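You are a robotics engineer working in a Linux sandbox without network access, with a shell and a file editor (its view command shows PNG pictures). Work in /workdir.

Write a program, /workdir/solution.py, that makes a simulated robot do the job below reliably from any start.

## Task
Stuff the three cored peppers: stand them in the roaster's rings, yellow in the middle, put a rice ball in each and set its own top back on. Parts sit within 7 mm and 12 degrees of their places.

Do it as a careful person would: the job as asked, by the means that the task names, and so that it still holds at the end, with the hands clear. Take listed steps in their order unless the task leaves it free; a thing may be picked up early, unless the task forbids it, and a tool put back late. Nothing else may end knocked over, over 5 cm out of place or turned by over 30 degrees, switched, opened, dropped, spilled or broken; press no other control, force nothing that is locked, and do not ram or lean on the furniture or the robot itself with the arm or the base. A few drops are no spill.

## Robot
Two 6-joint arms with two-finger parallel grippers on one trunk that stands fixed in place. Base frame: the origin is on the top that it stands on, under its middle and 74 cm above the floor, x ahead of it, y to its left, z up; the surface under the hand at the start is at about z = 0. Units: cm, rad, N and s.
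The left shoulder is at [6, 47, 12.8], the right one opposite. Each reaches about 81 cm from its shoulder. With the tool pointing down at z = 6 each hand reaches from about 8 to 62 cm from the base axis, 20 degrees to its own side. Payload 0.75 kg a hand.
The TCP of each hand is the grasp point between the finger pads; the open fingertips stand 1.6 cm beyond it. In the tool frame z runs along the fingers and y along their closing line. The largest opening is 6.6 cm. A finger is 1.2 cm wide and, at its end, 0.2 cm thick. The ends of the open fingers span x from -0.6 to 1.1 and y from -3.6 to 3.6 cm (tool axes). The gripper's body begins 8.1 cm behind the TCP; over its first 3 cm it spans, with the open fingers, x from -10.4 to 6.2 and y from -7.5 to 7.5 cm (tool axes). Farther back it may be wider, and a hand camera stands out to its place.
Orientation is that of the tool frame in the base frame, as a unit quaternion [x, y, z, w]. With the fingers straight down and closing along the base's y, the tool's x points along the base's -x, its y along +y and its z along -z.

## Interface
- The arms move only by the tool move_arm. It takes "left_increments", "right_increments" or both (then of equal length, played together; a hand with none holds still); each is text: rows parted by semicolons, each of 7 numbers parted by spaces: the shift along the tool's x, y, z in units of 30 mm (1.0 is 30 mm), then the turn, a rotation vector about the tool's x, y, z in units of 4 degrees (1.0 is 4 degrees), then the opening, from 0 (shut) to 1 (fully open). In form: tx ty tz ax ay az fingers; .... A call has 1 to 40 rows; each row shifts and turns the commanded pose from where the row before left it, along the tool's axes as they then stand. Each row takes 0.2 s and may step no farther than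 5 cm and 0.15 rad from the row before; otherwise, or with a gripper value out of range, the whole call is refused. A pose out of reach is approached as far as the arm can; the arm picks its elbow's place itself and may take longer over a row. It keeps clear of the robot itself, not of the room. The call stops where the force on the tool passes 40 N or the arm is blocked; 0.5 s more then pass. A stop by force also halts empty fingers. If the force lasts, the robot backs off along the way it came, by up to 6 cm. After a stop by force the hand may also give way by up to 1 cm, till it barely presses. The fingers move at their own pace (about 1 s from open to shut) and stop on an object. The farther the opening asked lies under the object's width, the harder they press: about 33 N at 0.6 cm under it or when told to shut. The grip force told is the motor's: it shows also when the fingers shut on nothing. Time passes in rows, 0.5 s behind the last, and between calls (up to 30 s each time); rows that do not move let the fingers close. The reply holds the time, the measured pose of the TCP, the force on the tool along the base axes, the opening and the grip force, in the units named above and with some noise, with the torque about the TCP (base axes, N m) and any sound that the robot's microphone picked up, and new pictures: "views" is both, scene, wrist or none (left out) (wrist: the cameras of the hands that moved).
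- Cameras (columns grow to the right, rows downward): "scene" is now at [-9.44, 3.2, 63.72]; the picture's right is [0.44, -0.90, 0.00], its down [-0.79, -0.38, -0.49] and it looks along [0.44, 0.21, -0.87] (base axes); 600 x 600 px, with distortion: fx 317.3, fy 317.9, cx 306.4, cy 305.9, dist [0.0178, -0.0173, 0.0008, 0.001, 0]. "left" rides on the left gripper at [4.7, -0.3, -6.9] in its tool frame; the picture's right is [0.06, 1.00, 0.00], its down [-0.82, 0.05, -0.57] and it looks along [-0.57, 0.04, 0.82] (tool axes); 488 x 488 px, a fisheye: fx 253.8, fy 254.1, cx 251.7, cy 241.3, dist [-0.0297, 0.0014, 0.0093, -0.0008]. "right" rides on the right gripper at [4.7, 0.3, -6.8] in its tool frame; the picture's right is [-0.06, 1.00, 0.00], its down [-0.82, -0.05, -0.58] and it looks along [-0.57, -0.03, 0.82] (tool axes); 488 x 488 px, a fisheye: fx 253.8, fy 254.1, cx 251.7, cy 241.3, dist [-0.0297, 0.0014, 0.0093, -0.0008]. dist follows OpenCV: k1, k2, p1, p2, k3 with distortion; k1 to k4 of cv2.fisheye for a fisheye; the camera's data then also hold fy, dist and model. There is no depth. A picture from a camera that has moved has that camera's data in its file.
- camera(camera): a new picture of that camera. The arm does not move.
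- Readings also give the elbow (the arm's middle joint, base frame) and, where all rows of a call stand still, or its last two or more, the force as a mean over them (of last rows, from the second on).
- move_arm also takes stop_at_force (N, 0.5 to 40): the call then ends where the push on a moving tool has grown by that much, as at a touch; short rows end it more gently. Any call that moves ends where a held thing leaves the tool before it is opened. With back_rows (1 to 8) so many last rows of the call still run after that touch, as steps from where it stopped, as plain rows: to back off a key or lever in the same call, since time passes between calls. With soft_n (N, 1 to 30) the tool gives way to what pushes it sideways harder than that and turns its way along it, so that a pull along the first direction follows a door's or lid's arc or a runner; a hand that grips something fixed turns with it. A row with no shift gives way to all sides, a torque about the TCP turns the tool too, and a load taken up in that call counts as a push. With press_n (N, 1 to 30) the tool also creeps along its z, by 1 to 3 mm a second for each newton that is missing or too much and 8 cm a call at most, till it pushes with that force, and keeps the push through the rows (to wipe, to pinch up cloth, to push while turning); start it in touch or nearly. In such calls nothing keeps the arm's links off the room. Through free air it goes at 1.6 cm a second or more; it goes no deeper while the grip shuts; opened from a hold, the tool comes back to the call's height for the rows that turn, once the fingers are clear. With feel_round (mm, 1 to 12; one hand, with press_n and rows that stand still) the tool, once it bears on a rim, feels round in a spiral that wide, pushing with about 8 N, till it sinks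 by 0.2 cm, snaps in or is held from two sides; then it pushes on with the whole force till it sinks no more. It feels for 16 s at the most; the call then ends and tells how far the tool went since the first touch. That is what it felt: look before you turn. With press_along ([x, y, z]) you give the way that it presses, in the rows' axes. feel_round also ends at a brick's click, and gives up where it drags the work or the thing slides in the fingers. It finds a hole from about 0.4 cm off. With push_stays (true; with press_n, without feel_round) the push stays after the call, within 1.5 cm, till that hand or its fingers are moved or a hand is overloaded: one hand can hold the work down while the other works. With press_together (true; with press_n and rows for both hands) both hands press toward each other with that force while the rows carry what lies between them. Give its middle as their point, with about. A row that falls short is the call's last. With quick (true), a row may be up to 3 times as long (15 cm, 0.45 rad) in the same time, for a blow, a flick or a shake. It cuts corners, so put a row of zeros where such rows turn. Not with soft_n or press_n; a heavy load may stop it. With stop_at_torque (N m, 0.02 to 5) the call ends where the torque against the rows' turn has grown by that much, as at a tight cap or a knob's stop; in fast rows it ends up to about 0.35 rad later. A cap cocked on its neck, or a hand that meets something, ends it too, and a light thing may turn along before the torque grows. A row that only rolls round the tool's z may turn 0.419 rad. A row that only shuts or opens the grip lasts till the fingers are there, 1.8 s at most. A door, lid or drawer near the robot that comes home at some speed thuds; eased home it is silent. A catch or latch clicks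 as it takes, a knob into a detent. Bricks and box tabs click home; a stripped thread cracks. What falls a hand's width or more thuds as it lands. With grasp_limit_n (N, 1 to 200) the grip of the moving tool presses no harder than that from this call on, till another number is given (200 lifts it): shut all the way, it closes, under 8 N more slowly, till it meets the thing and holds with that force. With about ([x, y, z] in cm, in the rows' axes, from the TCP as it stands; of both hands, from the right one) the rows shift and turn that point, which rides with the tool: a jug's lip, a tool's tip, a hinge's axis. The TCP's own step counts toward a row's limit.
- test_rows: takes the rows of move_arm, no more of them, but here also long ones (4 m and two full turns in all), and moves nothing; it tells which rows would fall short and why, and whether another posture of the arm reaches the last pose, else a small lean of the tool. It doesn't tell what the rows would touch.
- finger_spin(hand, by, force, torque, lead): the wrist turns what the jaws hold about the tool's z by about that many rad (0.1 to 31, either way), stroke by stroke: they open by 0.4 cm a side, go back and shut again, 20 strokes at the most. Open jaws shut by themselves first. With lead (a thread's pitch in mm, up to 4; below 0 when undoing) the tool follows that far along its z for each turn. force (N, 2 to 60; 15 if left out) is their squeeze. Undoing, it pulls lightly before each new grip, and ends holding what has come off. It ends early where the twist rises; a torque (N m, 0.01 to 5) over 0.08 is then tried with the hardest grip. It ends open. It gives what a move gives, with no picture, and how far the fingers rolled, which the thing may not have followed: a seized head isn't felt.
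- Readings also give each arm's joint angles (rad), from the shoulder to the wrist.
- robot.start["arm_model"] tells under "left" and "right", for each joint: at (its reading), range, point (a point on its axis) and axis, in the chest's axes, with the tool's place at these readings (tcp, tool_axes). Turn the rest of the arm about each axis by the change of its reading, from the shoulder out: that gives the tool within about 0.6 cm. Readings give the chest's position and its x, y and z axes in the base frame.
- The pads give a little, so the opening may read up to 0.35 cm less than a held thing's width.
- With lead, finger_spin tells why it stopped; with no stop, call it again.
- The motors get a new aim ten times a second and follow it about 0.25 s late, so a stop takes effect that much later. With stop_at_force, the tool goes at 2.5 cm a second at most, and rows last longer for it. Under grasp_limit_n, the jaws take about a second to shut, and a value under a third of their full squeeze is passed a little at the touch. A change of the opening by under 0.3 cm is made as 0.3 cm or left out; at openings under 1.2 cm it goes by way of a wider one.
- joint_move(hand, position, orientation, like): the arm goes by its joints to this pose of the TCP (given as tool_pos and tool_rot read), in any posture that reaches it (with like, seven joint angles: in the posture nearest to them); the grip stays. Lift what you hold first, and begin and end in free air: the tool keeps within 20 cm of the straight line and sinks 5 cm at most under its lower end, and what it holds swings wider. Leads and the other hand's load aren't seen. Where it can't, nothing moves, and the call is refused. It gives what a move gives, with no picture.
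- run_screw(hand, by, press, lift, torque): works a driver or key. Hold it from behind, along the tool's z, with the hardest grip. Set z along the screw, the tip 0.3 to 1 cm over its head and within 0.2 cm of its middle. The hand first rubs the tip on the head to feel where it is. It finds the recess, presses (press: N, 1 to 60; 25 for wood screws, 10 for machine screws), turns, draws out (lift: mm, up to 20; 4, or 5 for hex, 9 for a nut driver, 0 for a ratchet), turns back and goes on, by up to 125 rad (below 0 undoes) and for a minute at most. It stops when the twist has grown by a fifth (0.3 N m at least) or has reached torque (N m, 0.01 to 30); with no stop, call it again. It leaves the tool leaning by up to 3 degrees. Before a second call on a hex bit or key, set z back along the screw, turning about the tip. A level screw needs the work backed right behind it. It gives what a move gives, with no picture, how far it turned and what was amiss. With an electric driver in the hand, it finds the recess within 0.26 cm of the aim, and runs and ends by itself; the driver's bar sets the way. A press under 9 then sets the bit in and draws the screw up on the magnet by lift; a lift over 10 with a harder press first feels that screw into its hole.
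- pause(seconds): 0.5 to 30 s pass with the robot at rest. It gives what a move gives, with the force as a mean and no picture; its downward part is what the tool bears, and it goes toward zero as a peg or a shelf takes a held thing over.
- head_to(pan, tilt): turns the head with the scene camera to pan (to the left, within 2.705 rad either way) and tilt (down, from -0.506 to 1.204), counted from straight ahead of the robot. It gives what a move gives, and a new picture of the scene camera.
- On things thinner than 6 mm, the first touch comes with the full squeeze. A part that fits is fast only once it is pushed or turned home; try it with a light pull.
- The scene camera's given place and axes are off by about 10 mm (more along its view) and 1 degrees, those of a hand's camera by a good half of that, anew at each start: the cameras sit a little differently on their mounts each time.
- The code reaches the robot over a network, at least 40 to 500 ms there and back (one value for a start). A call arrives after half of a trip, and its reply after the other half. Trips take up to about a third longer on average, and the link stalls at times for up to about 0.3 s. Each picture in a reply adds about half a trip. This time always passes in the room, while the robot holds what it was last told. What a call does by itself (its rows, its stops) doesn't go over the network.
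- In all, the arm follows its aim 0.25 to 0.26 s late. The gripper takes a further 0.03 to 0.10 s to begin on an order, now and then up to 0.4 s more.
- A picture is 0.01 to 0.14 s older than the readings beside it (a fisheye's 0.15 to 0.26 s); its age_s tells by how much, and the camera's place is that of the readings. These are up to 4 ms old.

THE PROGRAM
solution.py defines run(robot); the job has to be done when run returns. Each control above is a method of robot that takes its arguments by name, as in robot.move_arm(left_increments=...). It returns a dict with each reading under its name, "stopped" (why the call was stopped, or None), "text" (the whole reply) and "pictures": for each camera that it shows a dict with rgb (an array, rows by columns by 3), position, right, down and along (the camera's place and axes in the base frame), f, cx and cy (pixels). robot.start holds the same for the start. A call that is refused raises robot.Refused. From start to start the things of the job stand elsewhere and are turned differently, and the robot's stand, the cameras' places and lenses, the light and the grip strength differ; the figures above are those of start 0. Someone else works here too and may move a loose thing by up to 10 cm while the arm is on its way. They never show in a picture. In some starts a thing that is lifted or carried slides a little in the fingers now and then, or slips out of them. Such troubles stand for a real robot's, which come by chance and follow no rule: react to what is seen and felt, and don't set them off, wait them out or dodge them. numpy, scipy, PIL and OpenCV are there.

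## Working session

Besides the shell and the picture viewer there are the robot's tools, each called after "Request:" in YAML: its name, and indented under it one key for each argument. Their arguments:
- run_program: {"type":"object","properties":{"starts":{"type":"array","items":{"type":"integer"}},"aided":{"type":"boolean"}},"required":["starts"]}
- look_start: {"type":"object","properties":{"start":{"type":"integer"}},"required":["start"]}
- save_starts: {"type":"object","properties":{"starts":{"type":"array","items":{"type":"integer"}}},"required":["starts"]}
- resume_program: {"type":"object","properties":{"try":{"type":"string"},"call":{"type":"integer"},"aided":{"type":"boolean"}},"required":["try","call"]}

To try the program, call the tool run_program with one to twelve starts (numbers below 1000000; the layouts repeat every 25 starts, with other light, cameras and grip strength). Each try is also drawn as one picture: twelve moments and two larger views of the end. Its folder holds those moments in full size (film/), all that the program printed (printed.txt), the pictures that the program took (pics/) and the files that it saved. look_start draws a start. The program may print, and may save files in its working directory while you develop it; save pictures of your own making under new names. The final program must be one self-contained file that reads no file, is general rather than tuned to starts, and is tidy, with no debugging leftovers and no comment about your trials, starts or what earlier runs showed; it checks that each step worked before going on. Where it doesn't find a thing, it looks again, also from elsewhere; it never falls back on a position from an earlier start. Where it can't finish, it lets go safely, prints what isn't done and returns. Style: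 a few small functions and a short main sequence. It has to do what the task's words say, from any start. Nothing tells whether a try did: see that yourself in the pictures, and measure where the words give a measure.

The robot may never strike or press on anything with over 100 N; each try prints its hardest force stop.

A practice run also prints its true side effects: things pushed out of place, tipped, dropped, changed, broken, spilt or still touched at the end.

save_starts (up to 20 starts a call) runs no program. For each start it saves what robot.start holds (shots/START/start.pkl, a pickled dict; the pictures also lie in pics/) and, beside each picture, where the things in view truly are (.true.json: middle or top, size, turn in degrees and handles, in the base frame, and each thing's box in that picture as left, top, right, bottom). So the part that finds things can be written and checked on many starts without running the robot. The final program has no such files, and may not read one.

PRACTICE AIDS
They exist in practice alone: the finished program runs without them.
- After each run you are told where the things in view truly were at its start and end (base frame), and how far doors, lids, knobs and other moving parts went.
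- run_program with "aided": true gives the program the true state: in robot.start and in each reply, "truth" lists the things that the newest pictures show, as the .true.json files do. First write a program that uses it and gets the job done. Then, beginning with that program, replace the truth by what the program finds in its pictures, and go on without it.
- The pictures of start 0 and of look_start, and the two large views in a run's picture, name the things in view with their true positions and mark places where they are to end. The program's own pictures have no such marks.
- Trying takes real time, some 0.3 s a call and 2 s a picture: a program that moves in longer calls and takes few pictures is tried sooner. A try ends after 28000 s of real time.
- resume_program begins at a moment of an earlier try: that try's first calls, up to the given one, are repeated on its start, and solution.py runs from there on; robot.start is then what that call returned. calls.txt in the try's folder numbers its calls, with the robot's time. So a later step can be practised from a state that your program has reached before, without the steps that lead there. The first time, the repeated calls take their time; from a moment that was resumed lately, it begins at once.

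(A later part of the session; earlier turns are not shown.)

```bash
cd /workdir/dev; ls; wc -l src/*.py
```

```text
__pycache__
arm0.py
ba.py
ba0.pkl
build.py
cal.pkl
cams.pkl
close
col.py
common.py
crop.py
devsol.py
e1.py
e2.py
e3.py
e4.py
e5.py
ed.py
err.py
faults.py
follow.pkl
k2.py
kin.py
lay.py
lay2.py
lib.py
ls.py
m1.py
m2.py
m3.py
m4.py
m5.py
m6.py
mont.py
p1.py
p2.py
p3.py
p4.py
p5.py
p6.py
rd.py
rnd.py
rounds
sc0.png
sc12.png
sc18.png
sc6.png
src
src_v1
src_v2
sv.py
t.png
t1.py
t2.png
t2.py
t3.py
t4.py
t5.py
t6.py
t7.out
t7.py
th0.npy
u1.py
u2.py
u3.py
u4.py
u5.py
u6.py
u7.py
u8.py
u9.py
v1.py
v2.py
v3.py
v4.py
v5.py
v6.py
v7.py
v8.py
v9.py
vis0.py
vt.py
vy.py
w1.py
w10.py
w11.py
w2.pkl
w2.py
w2out.pkl
w3.py
w4.py
w5.py
w6.py
w7.py
w8.py
w9.py
x1.py
x2.py
x3.py
x4.py
x5.py
x6.py
x7.py
x8.py
y1.pkl
y1.py
y1n.py
y2.py
y3.py
  127 src/a_geom.py
  108 src/b_kin.py
   75 src/c_things.py
  583 src/d_see.py
  161 src/e_free.py
  125 src/f_arm.py
  479 src/g_job.py
 1658 total
```

```bash
cd /workdir/dev; cat src/g_job.py
```

```text
# ---------------------------------------------------------------- knowing the table

# Tool poses (x, y, z, then yaw, pitch and lean in degrees) that show the arm's work area from many sides.
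ROUND = [shift(x, y, z) @ turn(Z, yaw * DEG) @ turn(Y, pitch * DEG) @ turn(X, lean * DEG) @ DOWN
         for x, y, z, yaw, pitch, lean in (
             (41, 31, 20, -90, 30, 0), (27, 46, 18, -120, 20, -20), (27, 52, 19, -75, 30, -10),
             (41, 51, 20, -90, 20, 20), (47, 46, 17, 10, -10, 0), (49, 45, 20, 150, 20, 0),
             (25, 14, 15, 105, 40, 0), (38, 5, 17, 90, 30, 10), (22, 4, 20, -15, 20, -30),
             (12, 17, 21, -75, 10, 10), (12, 20, 18, 150, 40, -30), (29, 8, 19, -180, 20, -10))]
NEARBY = {'pepper': [0.5, 0.5, 0.1, 0.03, 0.03, 0.3], 'top': [0.5, 0.5, 0.1, 0.03, 0.03, 0.3],
          'ball': [0.5, 0.5, 0.04, 0.001, 0.001, 0.001], 'roaster': [1, 1, 0.03, 0.003, 0.003, 0.2]}
IN_HAND = {'pepper': [0.3, 0.15, 0.3, 0.08, 0.15, 0.1], 'top': [0.12, 0.08, 0.12, 0.08, 0.1, 0.15],
           'ball': [0.2, 0.2, 0.1, 0.001, 0.001, 0.001]}


def squared(grip, hold):
    """A held thing's pose in the tool frame, once the pads have turned its sides square to them."""
    axis = (grip @ hold.axis)[:3, 2]
    pose = shift(*PAD) @ twist(np.r_[0, 0, 0, np.cross(axis, axis * [1, 0, 1])]) @ shift(*-PAD) @ grip
    return shift(y=-(pose @ hold.axis)[1, 3]) @ pose


class Table:
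    """What is known about the things on the table, and the looking that keeps it true."""

    def __init__(self, robot):
        self.robot, self.arm = robot, Arm(robot)
        self.things, self.room, self.round_views = [], [], []
        self.tint, self.scene_tint, self.scene_nudge = None, None, np.zeros(6)
        self.held, self.grip = None, None

    def get(self, kind, colour=None):
        return next((t for t in self.things if t.kind == kind and colour in (None, t.colour)), None)

    def cover_of(self, pepper):
        """The top that lies on this pepper, if any."""
        mouth = moved(pepper.pose, np.array([[0, 0, PEPPER_HEIGHT + 0.7]]))
        return next((t for t in self.things if t.kind == 'top' and t is not self.held and norm(t.middle - mouth) < 2.5), None)

    def space(self, opening=None, ignoring=None):
        """The arm's surroundings, for the present opening and load unless told otherwise."""
        roaster = self.get('roaster')
        in_pan = ignoring not in (None, self.held) and ignoring.over(roaster) and ignoring.middle[2] < 5
        low = [s for t in self.things if t not in (self.held, ignoring)
               for s in ([solid(part, t.pose) for part in ROASTER_PARTS] if in_pan and t is roaster else t.solids)]
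        load = None
        if self.held and self.held is not ignoring:
            spheres = LOAD_SPHERES[self.held.kind]
            load = np.c_[moved(self.grip, spheres[:, :3]), spheres[:, 3]]
        return Space(self.arm.calibration, self.room + [HEAD_POLE], low, opening or self.arm.width, load)

    def look(self):
        picture = self.arm.picture()
        if self.held:
            self.held.pose = self.arm.tool @ self.grip
        return View(picture, self.tint, self.arm.joints, self.arm.width, self.arm.calibration)

    def overview(self):
        picture = self.robot.camera(camera='scene')['pictures']['scene']
        if self.scene_tint is None:
            self.scene_tint = table_colour([picture])
        view = View(picture, self.scene_tint, self.arm.joints, self.arm.width, self.arm.calibration)
        view.nudge = self.scene_nudge
        view.place(self.arm.calibration)
        return view

    def look_from(self, tool):
        self.arm.travel(tool, self.space())
        view = self.look()
        if self.held:
            view.cover(moved(self.held.pose, SURFACE[self.held.kind]), 25)
        return view

    def look_at(self, spot, count, used=(), away=16):
        """These views, and so many more of a spot from other sides."""
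        views = list(used)
        for _ in range(count):
            views.append(self.look_from(viewpoint(self.space(), self.arm.joints, spot, views, self.held, away)))
        return views

    def get_bearings(self):
        """Make a round of pictures, calibrate on them, and find the room and the things."""
        shots = []
        for tool in ROUND:
            self.arm.travel(tool, self.space())
            shots.append((self.arm.picture(), self.arm.joints, self.arm.width))
        self.tint = table_colour([picture for picture, _, _ in shots])
        views = [View(picture, self.tint, joints, width, self.arm.calibration) for picture, joints, width in shots]
        views.append(self.overview())
        roaster = sight_roaster(views)
        calibration = calibrate(self.arm.calibration, views, [roaster], (4, 4, 3, 2, 1, 0.5))
        room = find_room(views)
        calibration = calibrate(calibration, views, search_all(views, [roaster], room, slack=4), (2, 1.2, 0.6, 0.3))
        things = search_all(views, [roaster], room)
        calibration = calibrate(calibration, views, things, (0.4, 0.2, 0.15))
        if len(things) < 6 or min(agreement(views, things), agreement(views[:-1], [roaster])) < 0.5:
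            raise Trouble('the pictures of the round do not agree')
        self.arm.calibration, self.scene_nudge = calibration, views[-1].nudge
        self.things, self.room, self.round_views = things, find_room(views), views
        self.clear_up_doubts(views)

    def survey(self, spot):
        """Look over the table again: round the spot where something went amiss, and if need be everywhere."""
        views = self.look_at(spot, 3, away=26) + [self.overview()]
        if not self.recheck(views) or lacking(self.things):
            self.round_views = [self.look_from(tool) for tool in ROUND] + [self.overview()]
            views = views + self.round_views
            if not self.recheck(views):
                raise Trouble('the roaster is not found')
        self.clear_up_doubts(views)

    def recheck(self, views):
        """Keep what these views confirm or cannot show, and search them for the rest; false without the roaster."""
        roaster = self.get('roaster')
        if not self.confirm(roaster, views) and not self.follow_roaster(views):
            return False
        for kinds in (('top', 'ball'), ('pepper',)):
            for thing in [t for t in self.things if t.kind in kinds and t is not self.held]:
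                covered = thing.kind == 'pepper' and self.cover_of(thing)
                if not covered and not self.confirm(thing, views):
                    self.things.remove(thing)
            self.things = search_all(views, self.things, self.room)
        return True

    def follow_roaster(self, views):
        """Find the roaster at a new place, taking along what stands in it."""
        roaster = self.get('roaster')
        pose = sight_roaster(views, self.room).pose
        change = min(pose @ QUARTERS[::2] @ inv(roaster.pose), key=lambda c: abs(yaw_of(c)))
        load = [Thing(t.kind, t.colour, t.pose) for t in self.things if t is not self.held and t.over(roaster)]
        copy = Thing('roaster', 'blue', change @ roaster.pose)
        for thing in load:
            thing.pose = change @ thing.pose
        if fit(copy, [v for v in views if v.on_hand], load[1:], RESTING, (3, 2, 1, 0.5, 0.25, 0.15)) < 0.35:
            return False
        change = copy.pose @ inv(roaster.pose)
        for thing in [t for t in self.things if t is not self.held and t.over(roaster)]:
            thing.pose = change @ thing.pose
        return True

    def confirm(self, thing, views):
        """Refit a thing where it is believed to be; false if the views show that it is not there."""
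        others = [s for t in self.things if t is not thing and t.kind != 'roaster' for s in t.solids]
        near = [view for view in views if view.on_hand and norm(view.eye - thing.middle) < 40]
        near = best_views(near, thing.middle, self.room + others * (thing.kind == 'ball'), 6)
        if sum(m.expected for m in matches(near, thing, self.things, 0.2)) < (80 if thing.kind == 'roaster' else 24):
            return True
        before = thing.pose
        for looseness in (0.08, 1):
            share = fit(thing, near, self.things, looseness * np.array(NEARBY[thing.kind]))
            note('confirm', thing, before, share)
            if share < 0.42 or thing.accepted and norm(step_between(before, thing.pose) * [1, 1, 1, 3, 3, 1]) < 0.45:
                thing.pose = before
            if share >= 0.42:
                return True
        return False

    def clear_up_doubts(self, views):
        """Take a closer look at what was seen poorly, and at anything that might be a missing thing."""
        looked = []
        for _ in range(3):
            for thing in self.things:
                close = [v for v in best_views(views, thing.middle, self.room) if norm(v.eye - thing.middle) < 32]
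                thing.well_seen |= (thing.kind == 'roaster' or len(close) >= (3 if tilt_of(thing.pose) > 0.5 else 2)
                                    or any(norm(spot - thing.middle) < 4 for spot in looked))
            spots = [t.middle for t in self.things if not t.well_seen]
            for colour in sorted({colour for _, colour in lacking(self.things)}):
                hints = unexplained(votes(views, [colour], SEARCH_HEIGHTS, self.room)[colour], colour, self.things)
                spots += [hint for hint in hints if all(norm(hint - spot) > 4 for spot in spots + looked)][:1]
            if not spots:
                return
            for spot in spots:
                views = views + self.look_at(spot, 3)
            looked += spots
            self.things = search_all(views, [t for t in self.things if t.well_seen], self.room)

    def track(self, thing, views):
        """Measure a thing afresh from close by."""
        if sum(m.expected for m in matches(views, thing, self.things, 0.2)) < 12:
            return
        before = thing.pose
        share = fit(thing, views, self.things, NEARBY[thing.kind], (1.0, 0.5, 0.25, 0.15))
        note('track', thing, before, share)
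        if share < 0.42 or norm((thing.pose - before)[:3, 3]) > 1.5:
            thing.pose = before
            raise Trouble(f'the {thing.name} is not where it was')

    def check_hold(self):
        """Look how the held thing lies in the fingers now, and that the roaster has stayed put; gives the view."""
        view, thing = self.look(), self.held
        if not self.holds():
            raise Trouble(f'the {thing.name} is not held')
        points = sum(m.expected for m in matches([view], thing, self.things, 0.2)) + 4
        guesses = [(self.grip, KK[0], 0), (squared(self.grip, HOLDS[thing.way]), KK[0], 1), (self.grip, 1, KK[1]),
                   (self.grip, 2.5, KK[2]), (shift(z=1.2) @ self.grip, 2.5, KK[3])]
        best_worth, best_pose = 0.3, thing.pose
        for grip, looseness, doubt in guesses[:3:2] if thing.kind == 'ball' else guesses:
            before = thing.pose = self.arm.tool @ grip
            share = fit(thing, [view], self.things, looseness * np.array(IN_HAND[thing.kind]),
                        np.maximum(looseness * np.array([1, 0.6, 0.2, 0.1, 0]), 0.15), pivot=inv(grip) @ shift(*PAD))
            note('hold', thing, before, share)
            if share - doubt / points > best_worth:
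                best_worth, best_pose = share - doubt / points, thing.pose
            if share > 0.7:
                break
        thing.pose, self.grip = best_pose, inv(self.arm.tool) @ best_pose
        for match in matches([view], self.get('roaster'), self.things, 0.4):
            note('witness', match.thing, match.expected, match.agreeing(3) / match.expected)
            if match.expected > 40 and match.agreeing(3) < 0.2 * match.expected:
                raise Trouble('the roaster is not where it was')
        return view

    def holds(self):
        low, high = HOLDS[self.held.way].widths
        return low < self.arm.width < high


# ---------------------------------------------------------------- doing the job

AIMED_AT, GOOD_ENOUGH, ALLOWED = (0.43, 8.5 * DEG), (0.58, 10.5 * DEG), (0.7, 12 * DEG)


def misfit(thing, place):
    """How far a thing's middle is from a place's axis, how far above it, and by what angle it is off."""
    pose = inv(place) @ thing.pose
    middle = pose @ [0, 0, MIDDLE[thing.kind], 1]
    turned = (yaw_of(pose) + np.pi / 4) % (np.pi / 2) - np.pi / 4
    return np.hypot(*middle[:2]), pose[2, 3], np.hypot(tilt_of(pose), turned)


def mouth_of(pepper):
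    return shift(*(pepper.pose @ [0, 0, PEPPER_HEIGHT, 1])[:3]) @ turn(Z, yaw_of(pepper.pose))


class Job(Table):
    """Where the things belong, and the steps that bring them there."""

    def __init__(self, robot):
        super().__init__(robot)
        self.spurned = []

    def rings(self, colour):
        """Places in the roaster that are right for this pepper and not taken by another."""
        places = self.get('roaster').pose @ shift(RING_SPACING * np.array([0] if colour == 'yellow' else [-1, 1]), z=PAN_FLOOR)
        others = [t for t in self.things if t.kind == 'pepper' and t.colour != colour and t is not self.held]
        return np.array([p for p in places if all(misfit(t, p)[0] > 2 for t in others)] or places)

    def in_place(self, thing, tolerance):
        pepper = thing and self.get('pepper', thing.colour)
        if not pepper or thing is self.held:
            return False
        places = self.rings(thing.colour) if thing is pepper else [mouth_of(pepper)]
        return any(aside < tolerance[0] and abs(above) < 0.6 and turned < tolerance[1]
                   for aside, above, turned in (misfit(thing, place) for place in places))

    def support(self, thing):
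        """What a thing goes into or onto; None while that is not ready for it."""
        if thing.kind == 'pepper':
            return self.get('roaster')
        peppers = [t for t in self.things if t.kind == 'pepper' and t.accepted]
        if thing.kind == 'top':
            return next((t for t in peppers if t.colour == thing.colour and t.filled), None)
        return max((t for t in peppers if not t.filled), key=lambda t: norm(t.middle - thing.middle), default=None)

    def next_thing(self):
        """What has to be moved next, or None when all is in place."""
        for thing in self.things:
            thing.accepted = self.in_place(thing, GOOD_ENOUGH if thing.accepted or thing.tries > 2 else AIMED_AT)
        for kind in ('pepper', 'ball', 'top'):
            due = [t for t in self.things if t.kind == kind and not t.accepted]
            covers = [self.cover_of(t) for t in self.things if t.kind == 'pepper' and not (t.accepted and t.filled)]
            due = [t for t in due if self.support(t)]
            if any(covers):
                return next(filter(None, covers))
            if due:
                return min(due, key=lambda t: (t.tries // 3, not t.over(self.get('roaster')), tilt_of(t.pose) < 45 * DEG))
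            if kind in dict(lacking(self.things)):
                raise Trouble(f'a {kind} is not found')
        return None

    def goals(self, thing, support):
        """The poses in which a thing may be let go at its place, and how much each is disliked."""
        if thing.kind == 'pepper':
            return (self.rings(thing.colour)[:, None] @ QUARTERS).reshape(-1, 4, 4), 0
        if thing.kind == 'top':
            return mouth_of(support) @ QUARTERS, 0
        height, around = grid((0.75, 1.1, 1.5), np.arange(12) * np.pi / 6)
        return mouth_of(support) @ shift(z=height) @ turn(Z, around), 2 * (height - 0.75)

    def rests(self, thing):
        """Poses on a bare part of the table in which a thing can be set down, to be taken anew."""
        attitudes_, dislike = np.stack([np.eye(4), shift(*-thing.pose[:3, 3]) @ thing.pose]), np.array([0, 12.0])
        if thing.kind != 'ball':
            rolls = np.arange(12) * np.pi / 6
            attitudes_ = np.r_[attitudes_, turn(Y, (81 if thing.kind == 'pepper' else 50) * DEG) @ turn(Z, rolls)]
            dislike = np.r_[dislike, 1.5 + 1.5 * abs(np.sin(2 * rolls)) + 6 * (tilt_of(thing.pose) < 45 * DEG)]
        attitudes_ = attitudes_ @ shift(z=-MIDDLE[thing.kind])
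        attitudes_[:, 2, 3] -= moved(attitudes_, SURFACE[thing.kind])[..., 2].min(1)
        spots = np.array(bare_spots(self.round_views, self.space(ignoring=thing).solids))
        poses = spots[:, None, None] @ turn(Z, np.arange(12) * np.pi / 6)[:, None] @ attitudes_
        homeward = (SHOULDER - poses[..., :3, 3])[..., :2]
        askew = 1 - (poses[..., :2, 2] * homeward).sum(-1) / norm(homeward, axis=-1)
        return poses.reshape(-1, 4, 4), (dislike + 4 * askew * (tilt_of(poses) > 60 * DEG)).ravel()

    def options(self, thing, support):
        """All poses in which a thing may be let go, first those at its place, and how much each is disliked."""
        goals, dislike = self.goals(thing, support) if support else (np.zeros((0, 4, 4)), 0)
        rests, rest_dislike = self.rests(thing)
        rest_dislike += 4.5 + thing.times_rested * np.random.default_rng(thing.times_rested).uniform(2.5, 4.5, len(rests))
        return np.r_[goals, rests], np.r_[np.zeros(len(goals)) + dislike, rest_dislike], len(goals)

    def plan(self, thing):
        """The grasp with which to take a thing: to its place if that can be done, else to a rest."""
        goals, dislike, _ = self.options(thing, self.support(thing))
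        space = self.space(HOLDS[thing.way].opening, thing)
        offers = (transfers(space, thing, goals[dislike < most], dislike[dislike < most], self.spurned) for most in (8, 99))
        for grasp in itertools.islice(itertools.chain.from_iterable(offers), 60):
            tool = thing.pose @ grasp
            inward = shift(*0.3 * (SHOULDER[:2] - tool[:2, 3]) / norm(SHOULDER[:2] - tool[:2, 3]))
            if self.arm.reaches([tool @ shift(z=-BACK_OFF), tool, inward @ tool, shift(z=LIFT) @ tool], self.space()):
                note('plan', thing, grasp, 0)
                return grasp
        raise Trouble(f'no way to take the {thing.name}')

    def pick(self, thing):
        thing.tries += 1
        thing.way = 'upturned top' if thing.kind == 'top' and tilt_of(thing.pose) > 70 * DEG else thing.kind
        arm, hold = self.arm, HOLDS[thing.way]
        arm.set_opening(hold.opening)
        grasp = self.plan(thing)
        arm.travel(thing.pose @ grasp @ shift(z=-BACK_OFF), self.space())
        self.track(thing, [self.look()])
        self.spurned.append(thing.pose @ grasp)
        arm.settle(thing.pose @ grasp @ shift(z=-BACK_OFF + 1), 2)
        arm.slide(thing.pose @ grasp)
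        arm.settle(thing.pose @ grasp)
        self.track(thing, [self.look()])
        arm.settle(thing.pose @ grasp, 2)
        if norm(step_between(arm.tool, thing.pose @ grasp)[:3]) > 0.45:
            raise Trouble(f'the hand does not get to the {thing.name}')
        arm.set_opening(0, grasp_limit_n=hold.force)
        self.held, self.grip = thing, inv(arm.tool) @ thing.pose
        arm.slide(shift(z=LIFT) @ arm.tool)
        self.check_hold()
        self.spurned.pop()

    def choose(self, support):
        """Where to let the held thing go: gives a function for that pose, and the thing that it depends on."""
        thing = self.held
        goals, dislike, at_place = self.options(thing, support)
        tools = goals @ inv(self.grip)
        cost = effort(self.space(min(self.arm.width + 0.8, FULL_OPENING), thing), tools) + dislike
        cost += 0.1 * abs(self.arm.calibration.joints(tools) - self.arm.joints).sum(1)
        best = np.argmin(cost)
        if not np.isfinite(cost[best]):
            raise Trouble(f'nowhere to set the {thing.name} down')
        return (lambda: self.goals(thing, support)[0][best], support) if best < at_place else (lambda: goals[best], None)

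    def put(self, aside=False):
        arm, thing, grip = self.arm, self.held, self.grip
        goal, support = self.choose(None if aside else self.support(thing))
        if support:
            self.go_to_sight(goal())
            self.track(support, [self.check_hold()])
        arm.travel(shift(z=LIFT * (1 if thing.kind == 'pepper' else 0.5)) @ goal() @ inv(self.grip), self.space(), 1.5)
        self.check_hold()
        if norm(step_between(grip, self.grip) * [1, 1, 1, 4, 4, 2]) > 1.3:
            raise Trouble(f'the {thing.name} has slid in the fingers')
        arm.slide(shift(z=0.7) @ goal() @ inv(self.grip))
        arm.settle(shift(z=0.7) @ goal() @ inv(self.grip))
        self.check_hold()
        arm.settle(shift(z=0.08) @ goal() @ inv(self.grip), 2)
        thing.pose = arm.tool @ self.grip
        note('put', thing, goal(), step_between(thing.pose, goal()))
        arm.set_opening(arm.width + (0.7 if thing.kind == 'ball' else 1.4))
        thing.pose, self.held = goal(), None
        thing.times_rested += not support
        if support and thing.kind == 'ball':
            self.things.remove(thing)
        arm.slide(arm.tool @ shift(z=-BACK_OFF))
        arm.set_opening(FULL_OPENING)
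        self.inspect(thing, support)

    def go_to_sight(self, goal):
        """Bring the held thing near its goal, so that the camera sees the goal past it."""
        tool = goal @ inv(self.grip)
        tool[:3, 3] = goal[:3, 3] + [0, 0, RING_HEIGHT * (self.held.kind == 'pepper')]
        aside, ahead = grid((5.2, 3, 0), (9, 11, 14))
        tools, space = tool @ shift(-aside, 0, -ahead), self.space()
        free = space.clearance(self.arm.calibration.joints(tools))
        self.arm.travel(tools[np.argmax(np.minimum(free, 1.0))], space, 2.0)

    def inspect(self, thing, support):
        """See how a thing that was just let go has come to rest."""
        views = self.look_at(thing.middle, 1 + (thing.kind == 'top'), [self.look()])
        if support and thing.kind == 'ball':
            look_into(support, views, self.things)
            if not support.filled:
                raise Trouble('the rice ball is not in the pepper')
        else:
            self.track(thing, views)
            if thing.kind == 'top':
                face_stem(thing, views)

    def back_off(self):
        """After a mishap: find out whether the thing is still held, and get the hand up and clear."""
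        arm = self.arm
        arm.send([arm.command] * 6)
        if self.held and not self.holds():
            self.things.remove(self.held)
            self.held = None
        if not self.held:
            arm.set_opening(max(arm.width + 0.8, 2))
        if self.space().height(arm.tool) < CRUISING_HEIGHT:
            ways = np.array([way for length in (LIFT, LIFT / 2, 0) for way in
                             (shift(z=length) @ arm.tool, arm.tool @ shift(z=-length))[::1 if self.held else -1]])
            arm.slide(ways[np.argmax(np.minimum(self.space().clearance(arm.calibration.joints(ways)), 0.3))])
        if not self.held:
            arm.set_opening(FULL_OPENING)

    def final_check(self):
        """Look at the filled roaster from three sides; true if everything still sits right."""
        if not self.recheck(self.look_at(self.get('roaster').middle + [0, 0, 5], 3, away=20)):
            raise Trouble('the roaster is not where it was')
        return self.next_thing() is None

    def undone(self):
        peppers = [self.get('pepper', colour) for colour in COLOURS]
        return [f'{colour} pepper: {what}' for colour, pepper in zip(COLOURS, peppers) for what, done in (
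            ('not in its ring', self.in_place(pepper, ALLOWED)),
            ('no rice ball', pepper and pepper.filled),
            ('top not on', self.in_place(self.get('top', colour), ALLOWED))) if not done]


def work(job):
    """Move one thing after another, looking over the table again after any mishap."""
    mishaps, upset = 0, False
    for _ in range(36):
        try:
            if upset:
                spot = np.r_[job.arm.tool[:2, 3], 2]
                job.back_off()
                if job.things:
                    job.survey(spot)
            if not job.things:
                job.get_bearings()
            upset = False
            if not job.held:
                thing = job.next_thing()
                if thing is None:
                    if job.final_check():
                        return
                    continue
                job.pick(thing)
            job.put()
        except (Trouble, job.robot.Refused) as trouble:
            print(f'Looking again: {trouble}')
            mishaps, upset = mishaps + 1, True
            if mishaps > 12:
                return


def leave(job):
    """Set down whatever is still held, and take the hand away from the things."""
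    for step in (job.back_off, lambda: job.held and job.put(aside=True), lambda: job.arm.travel(ROUND[0], job.space())):
        try:
            step()
        except (Trouble, job.robot.Refused) as trouble:
            print(f'While leaving: {trouble}')


def run(robot):
    robot.joint_move(hand='right', position=[32, -42, 25], orientation=[0, 1, 0, 0])
    job = Job(robot)
    try:
        work(job)
    finally:
        leave(job)
        print('Not done: ' + '; '.join(job.undone()) if job.undone() else 'Done.')
```

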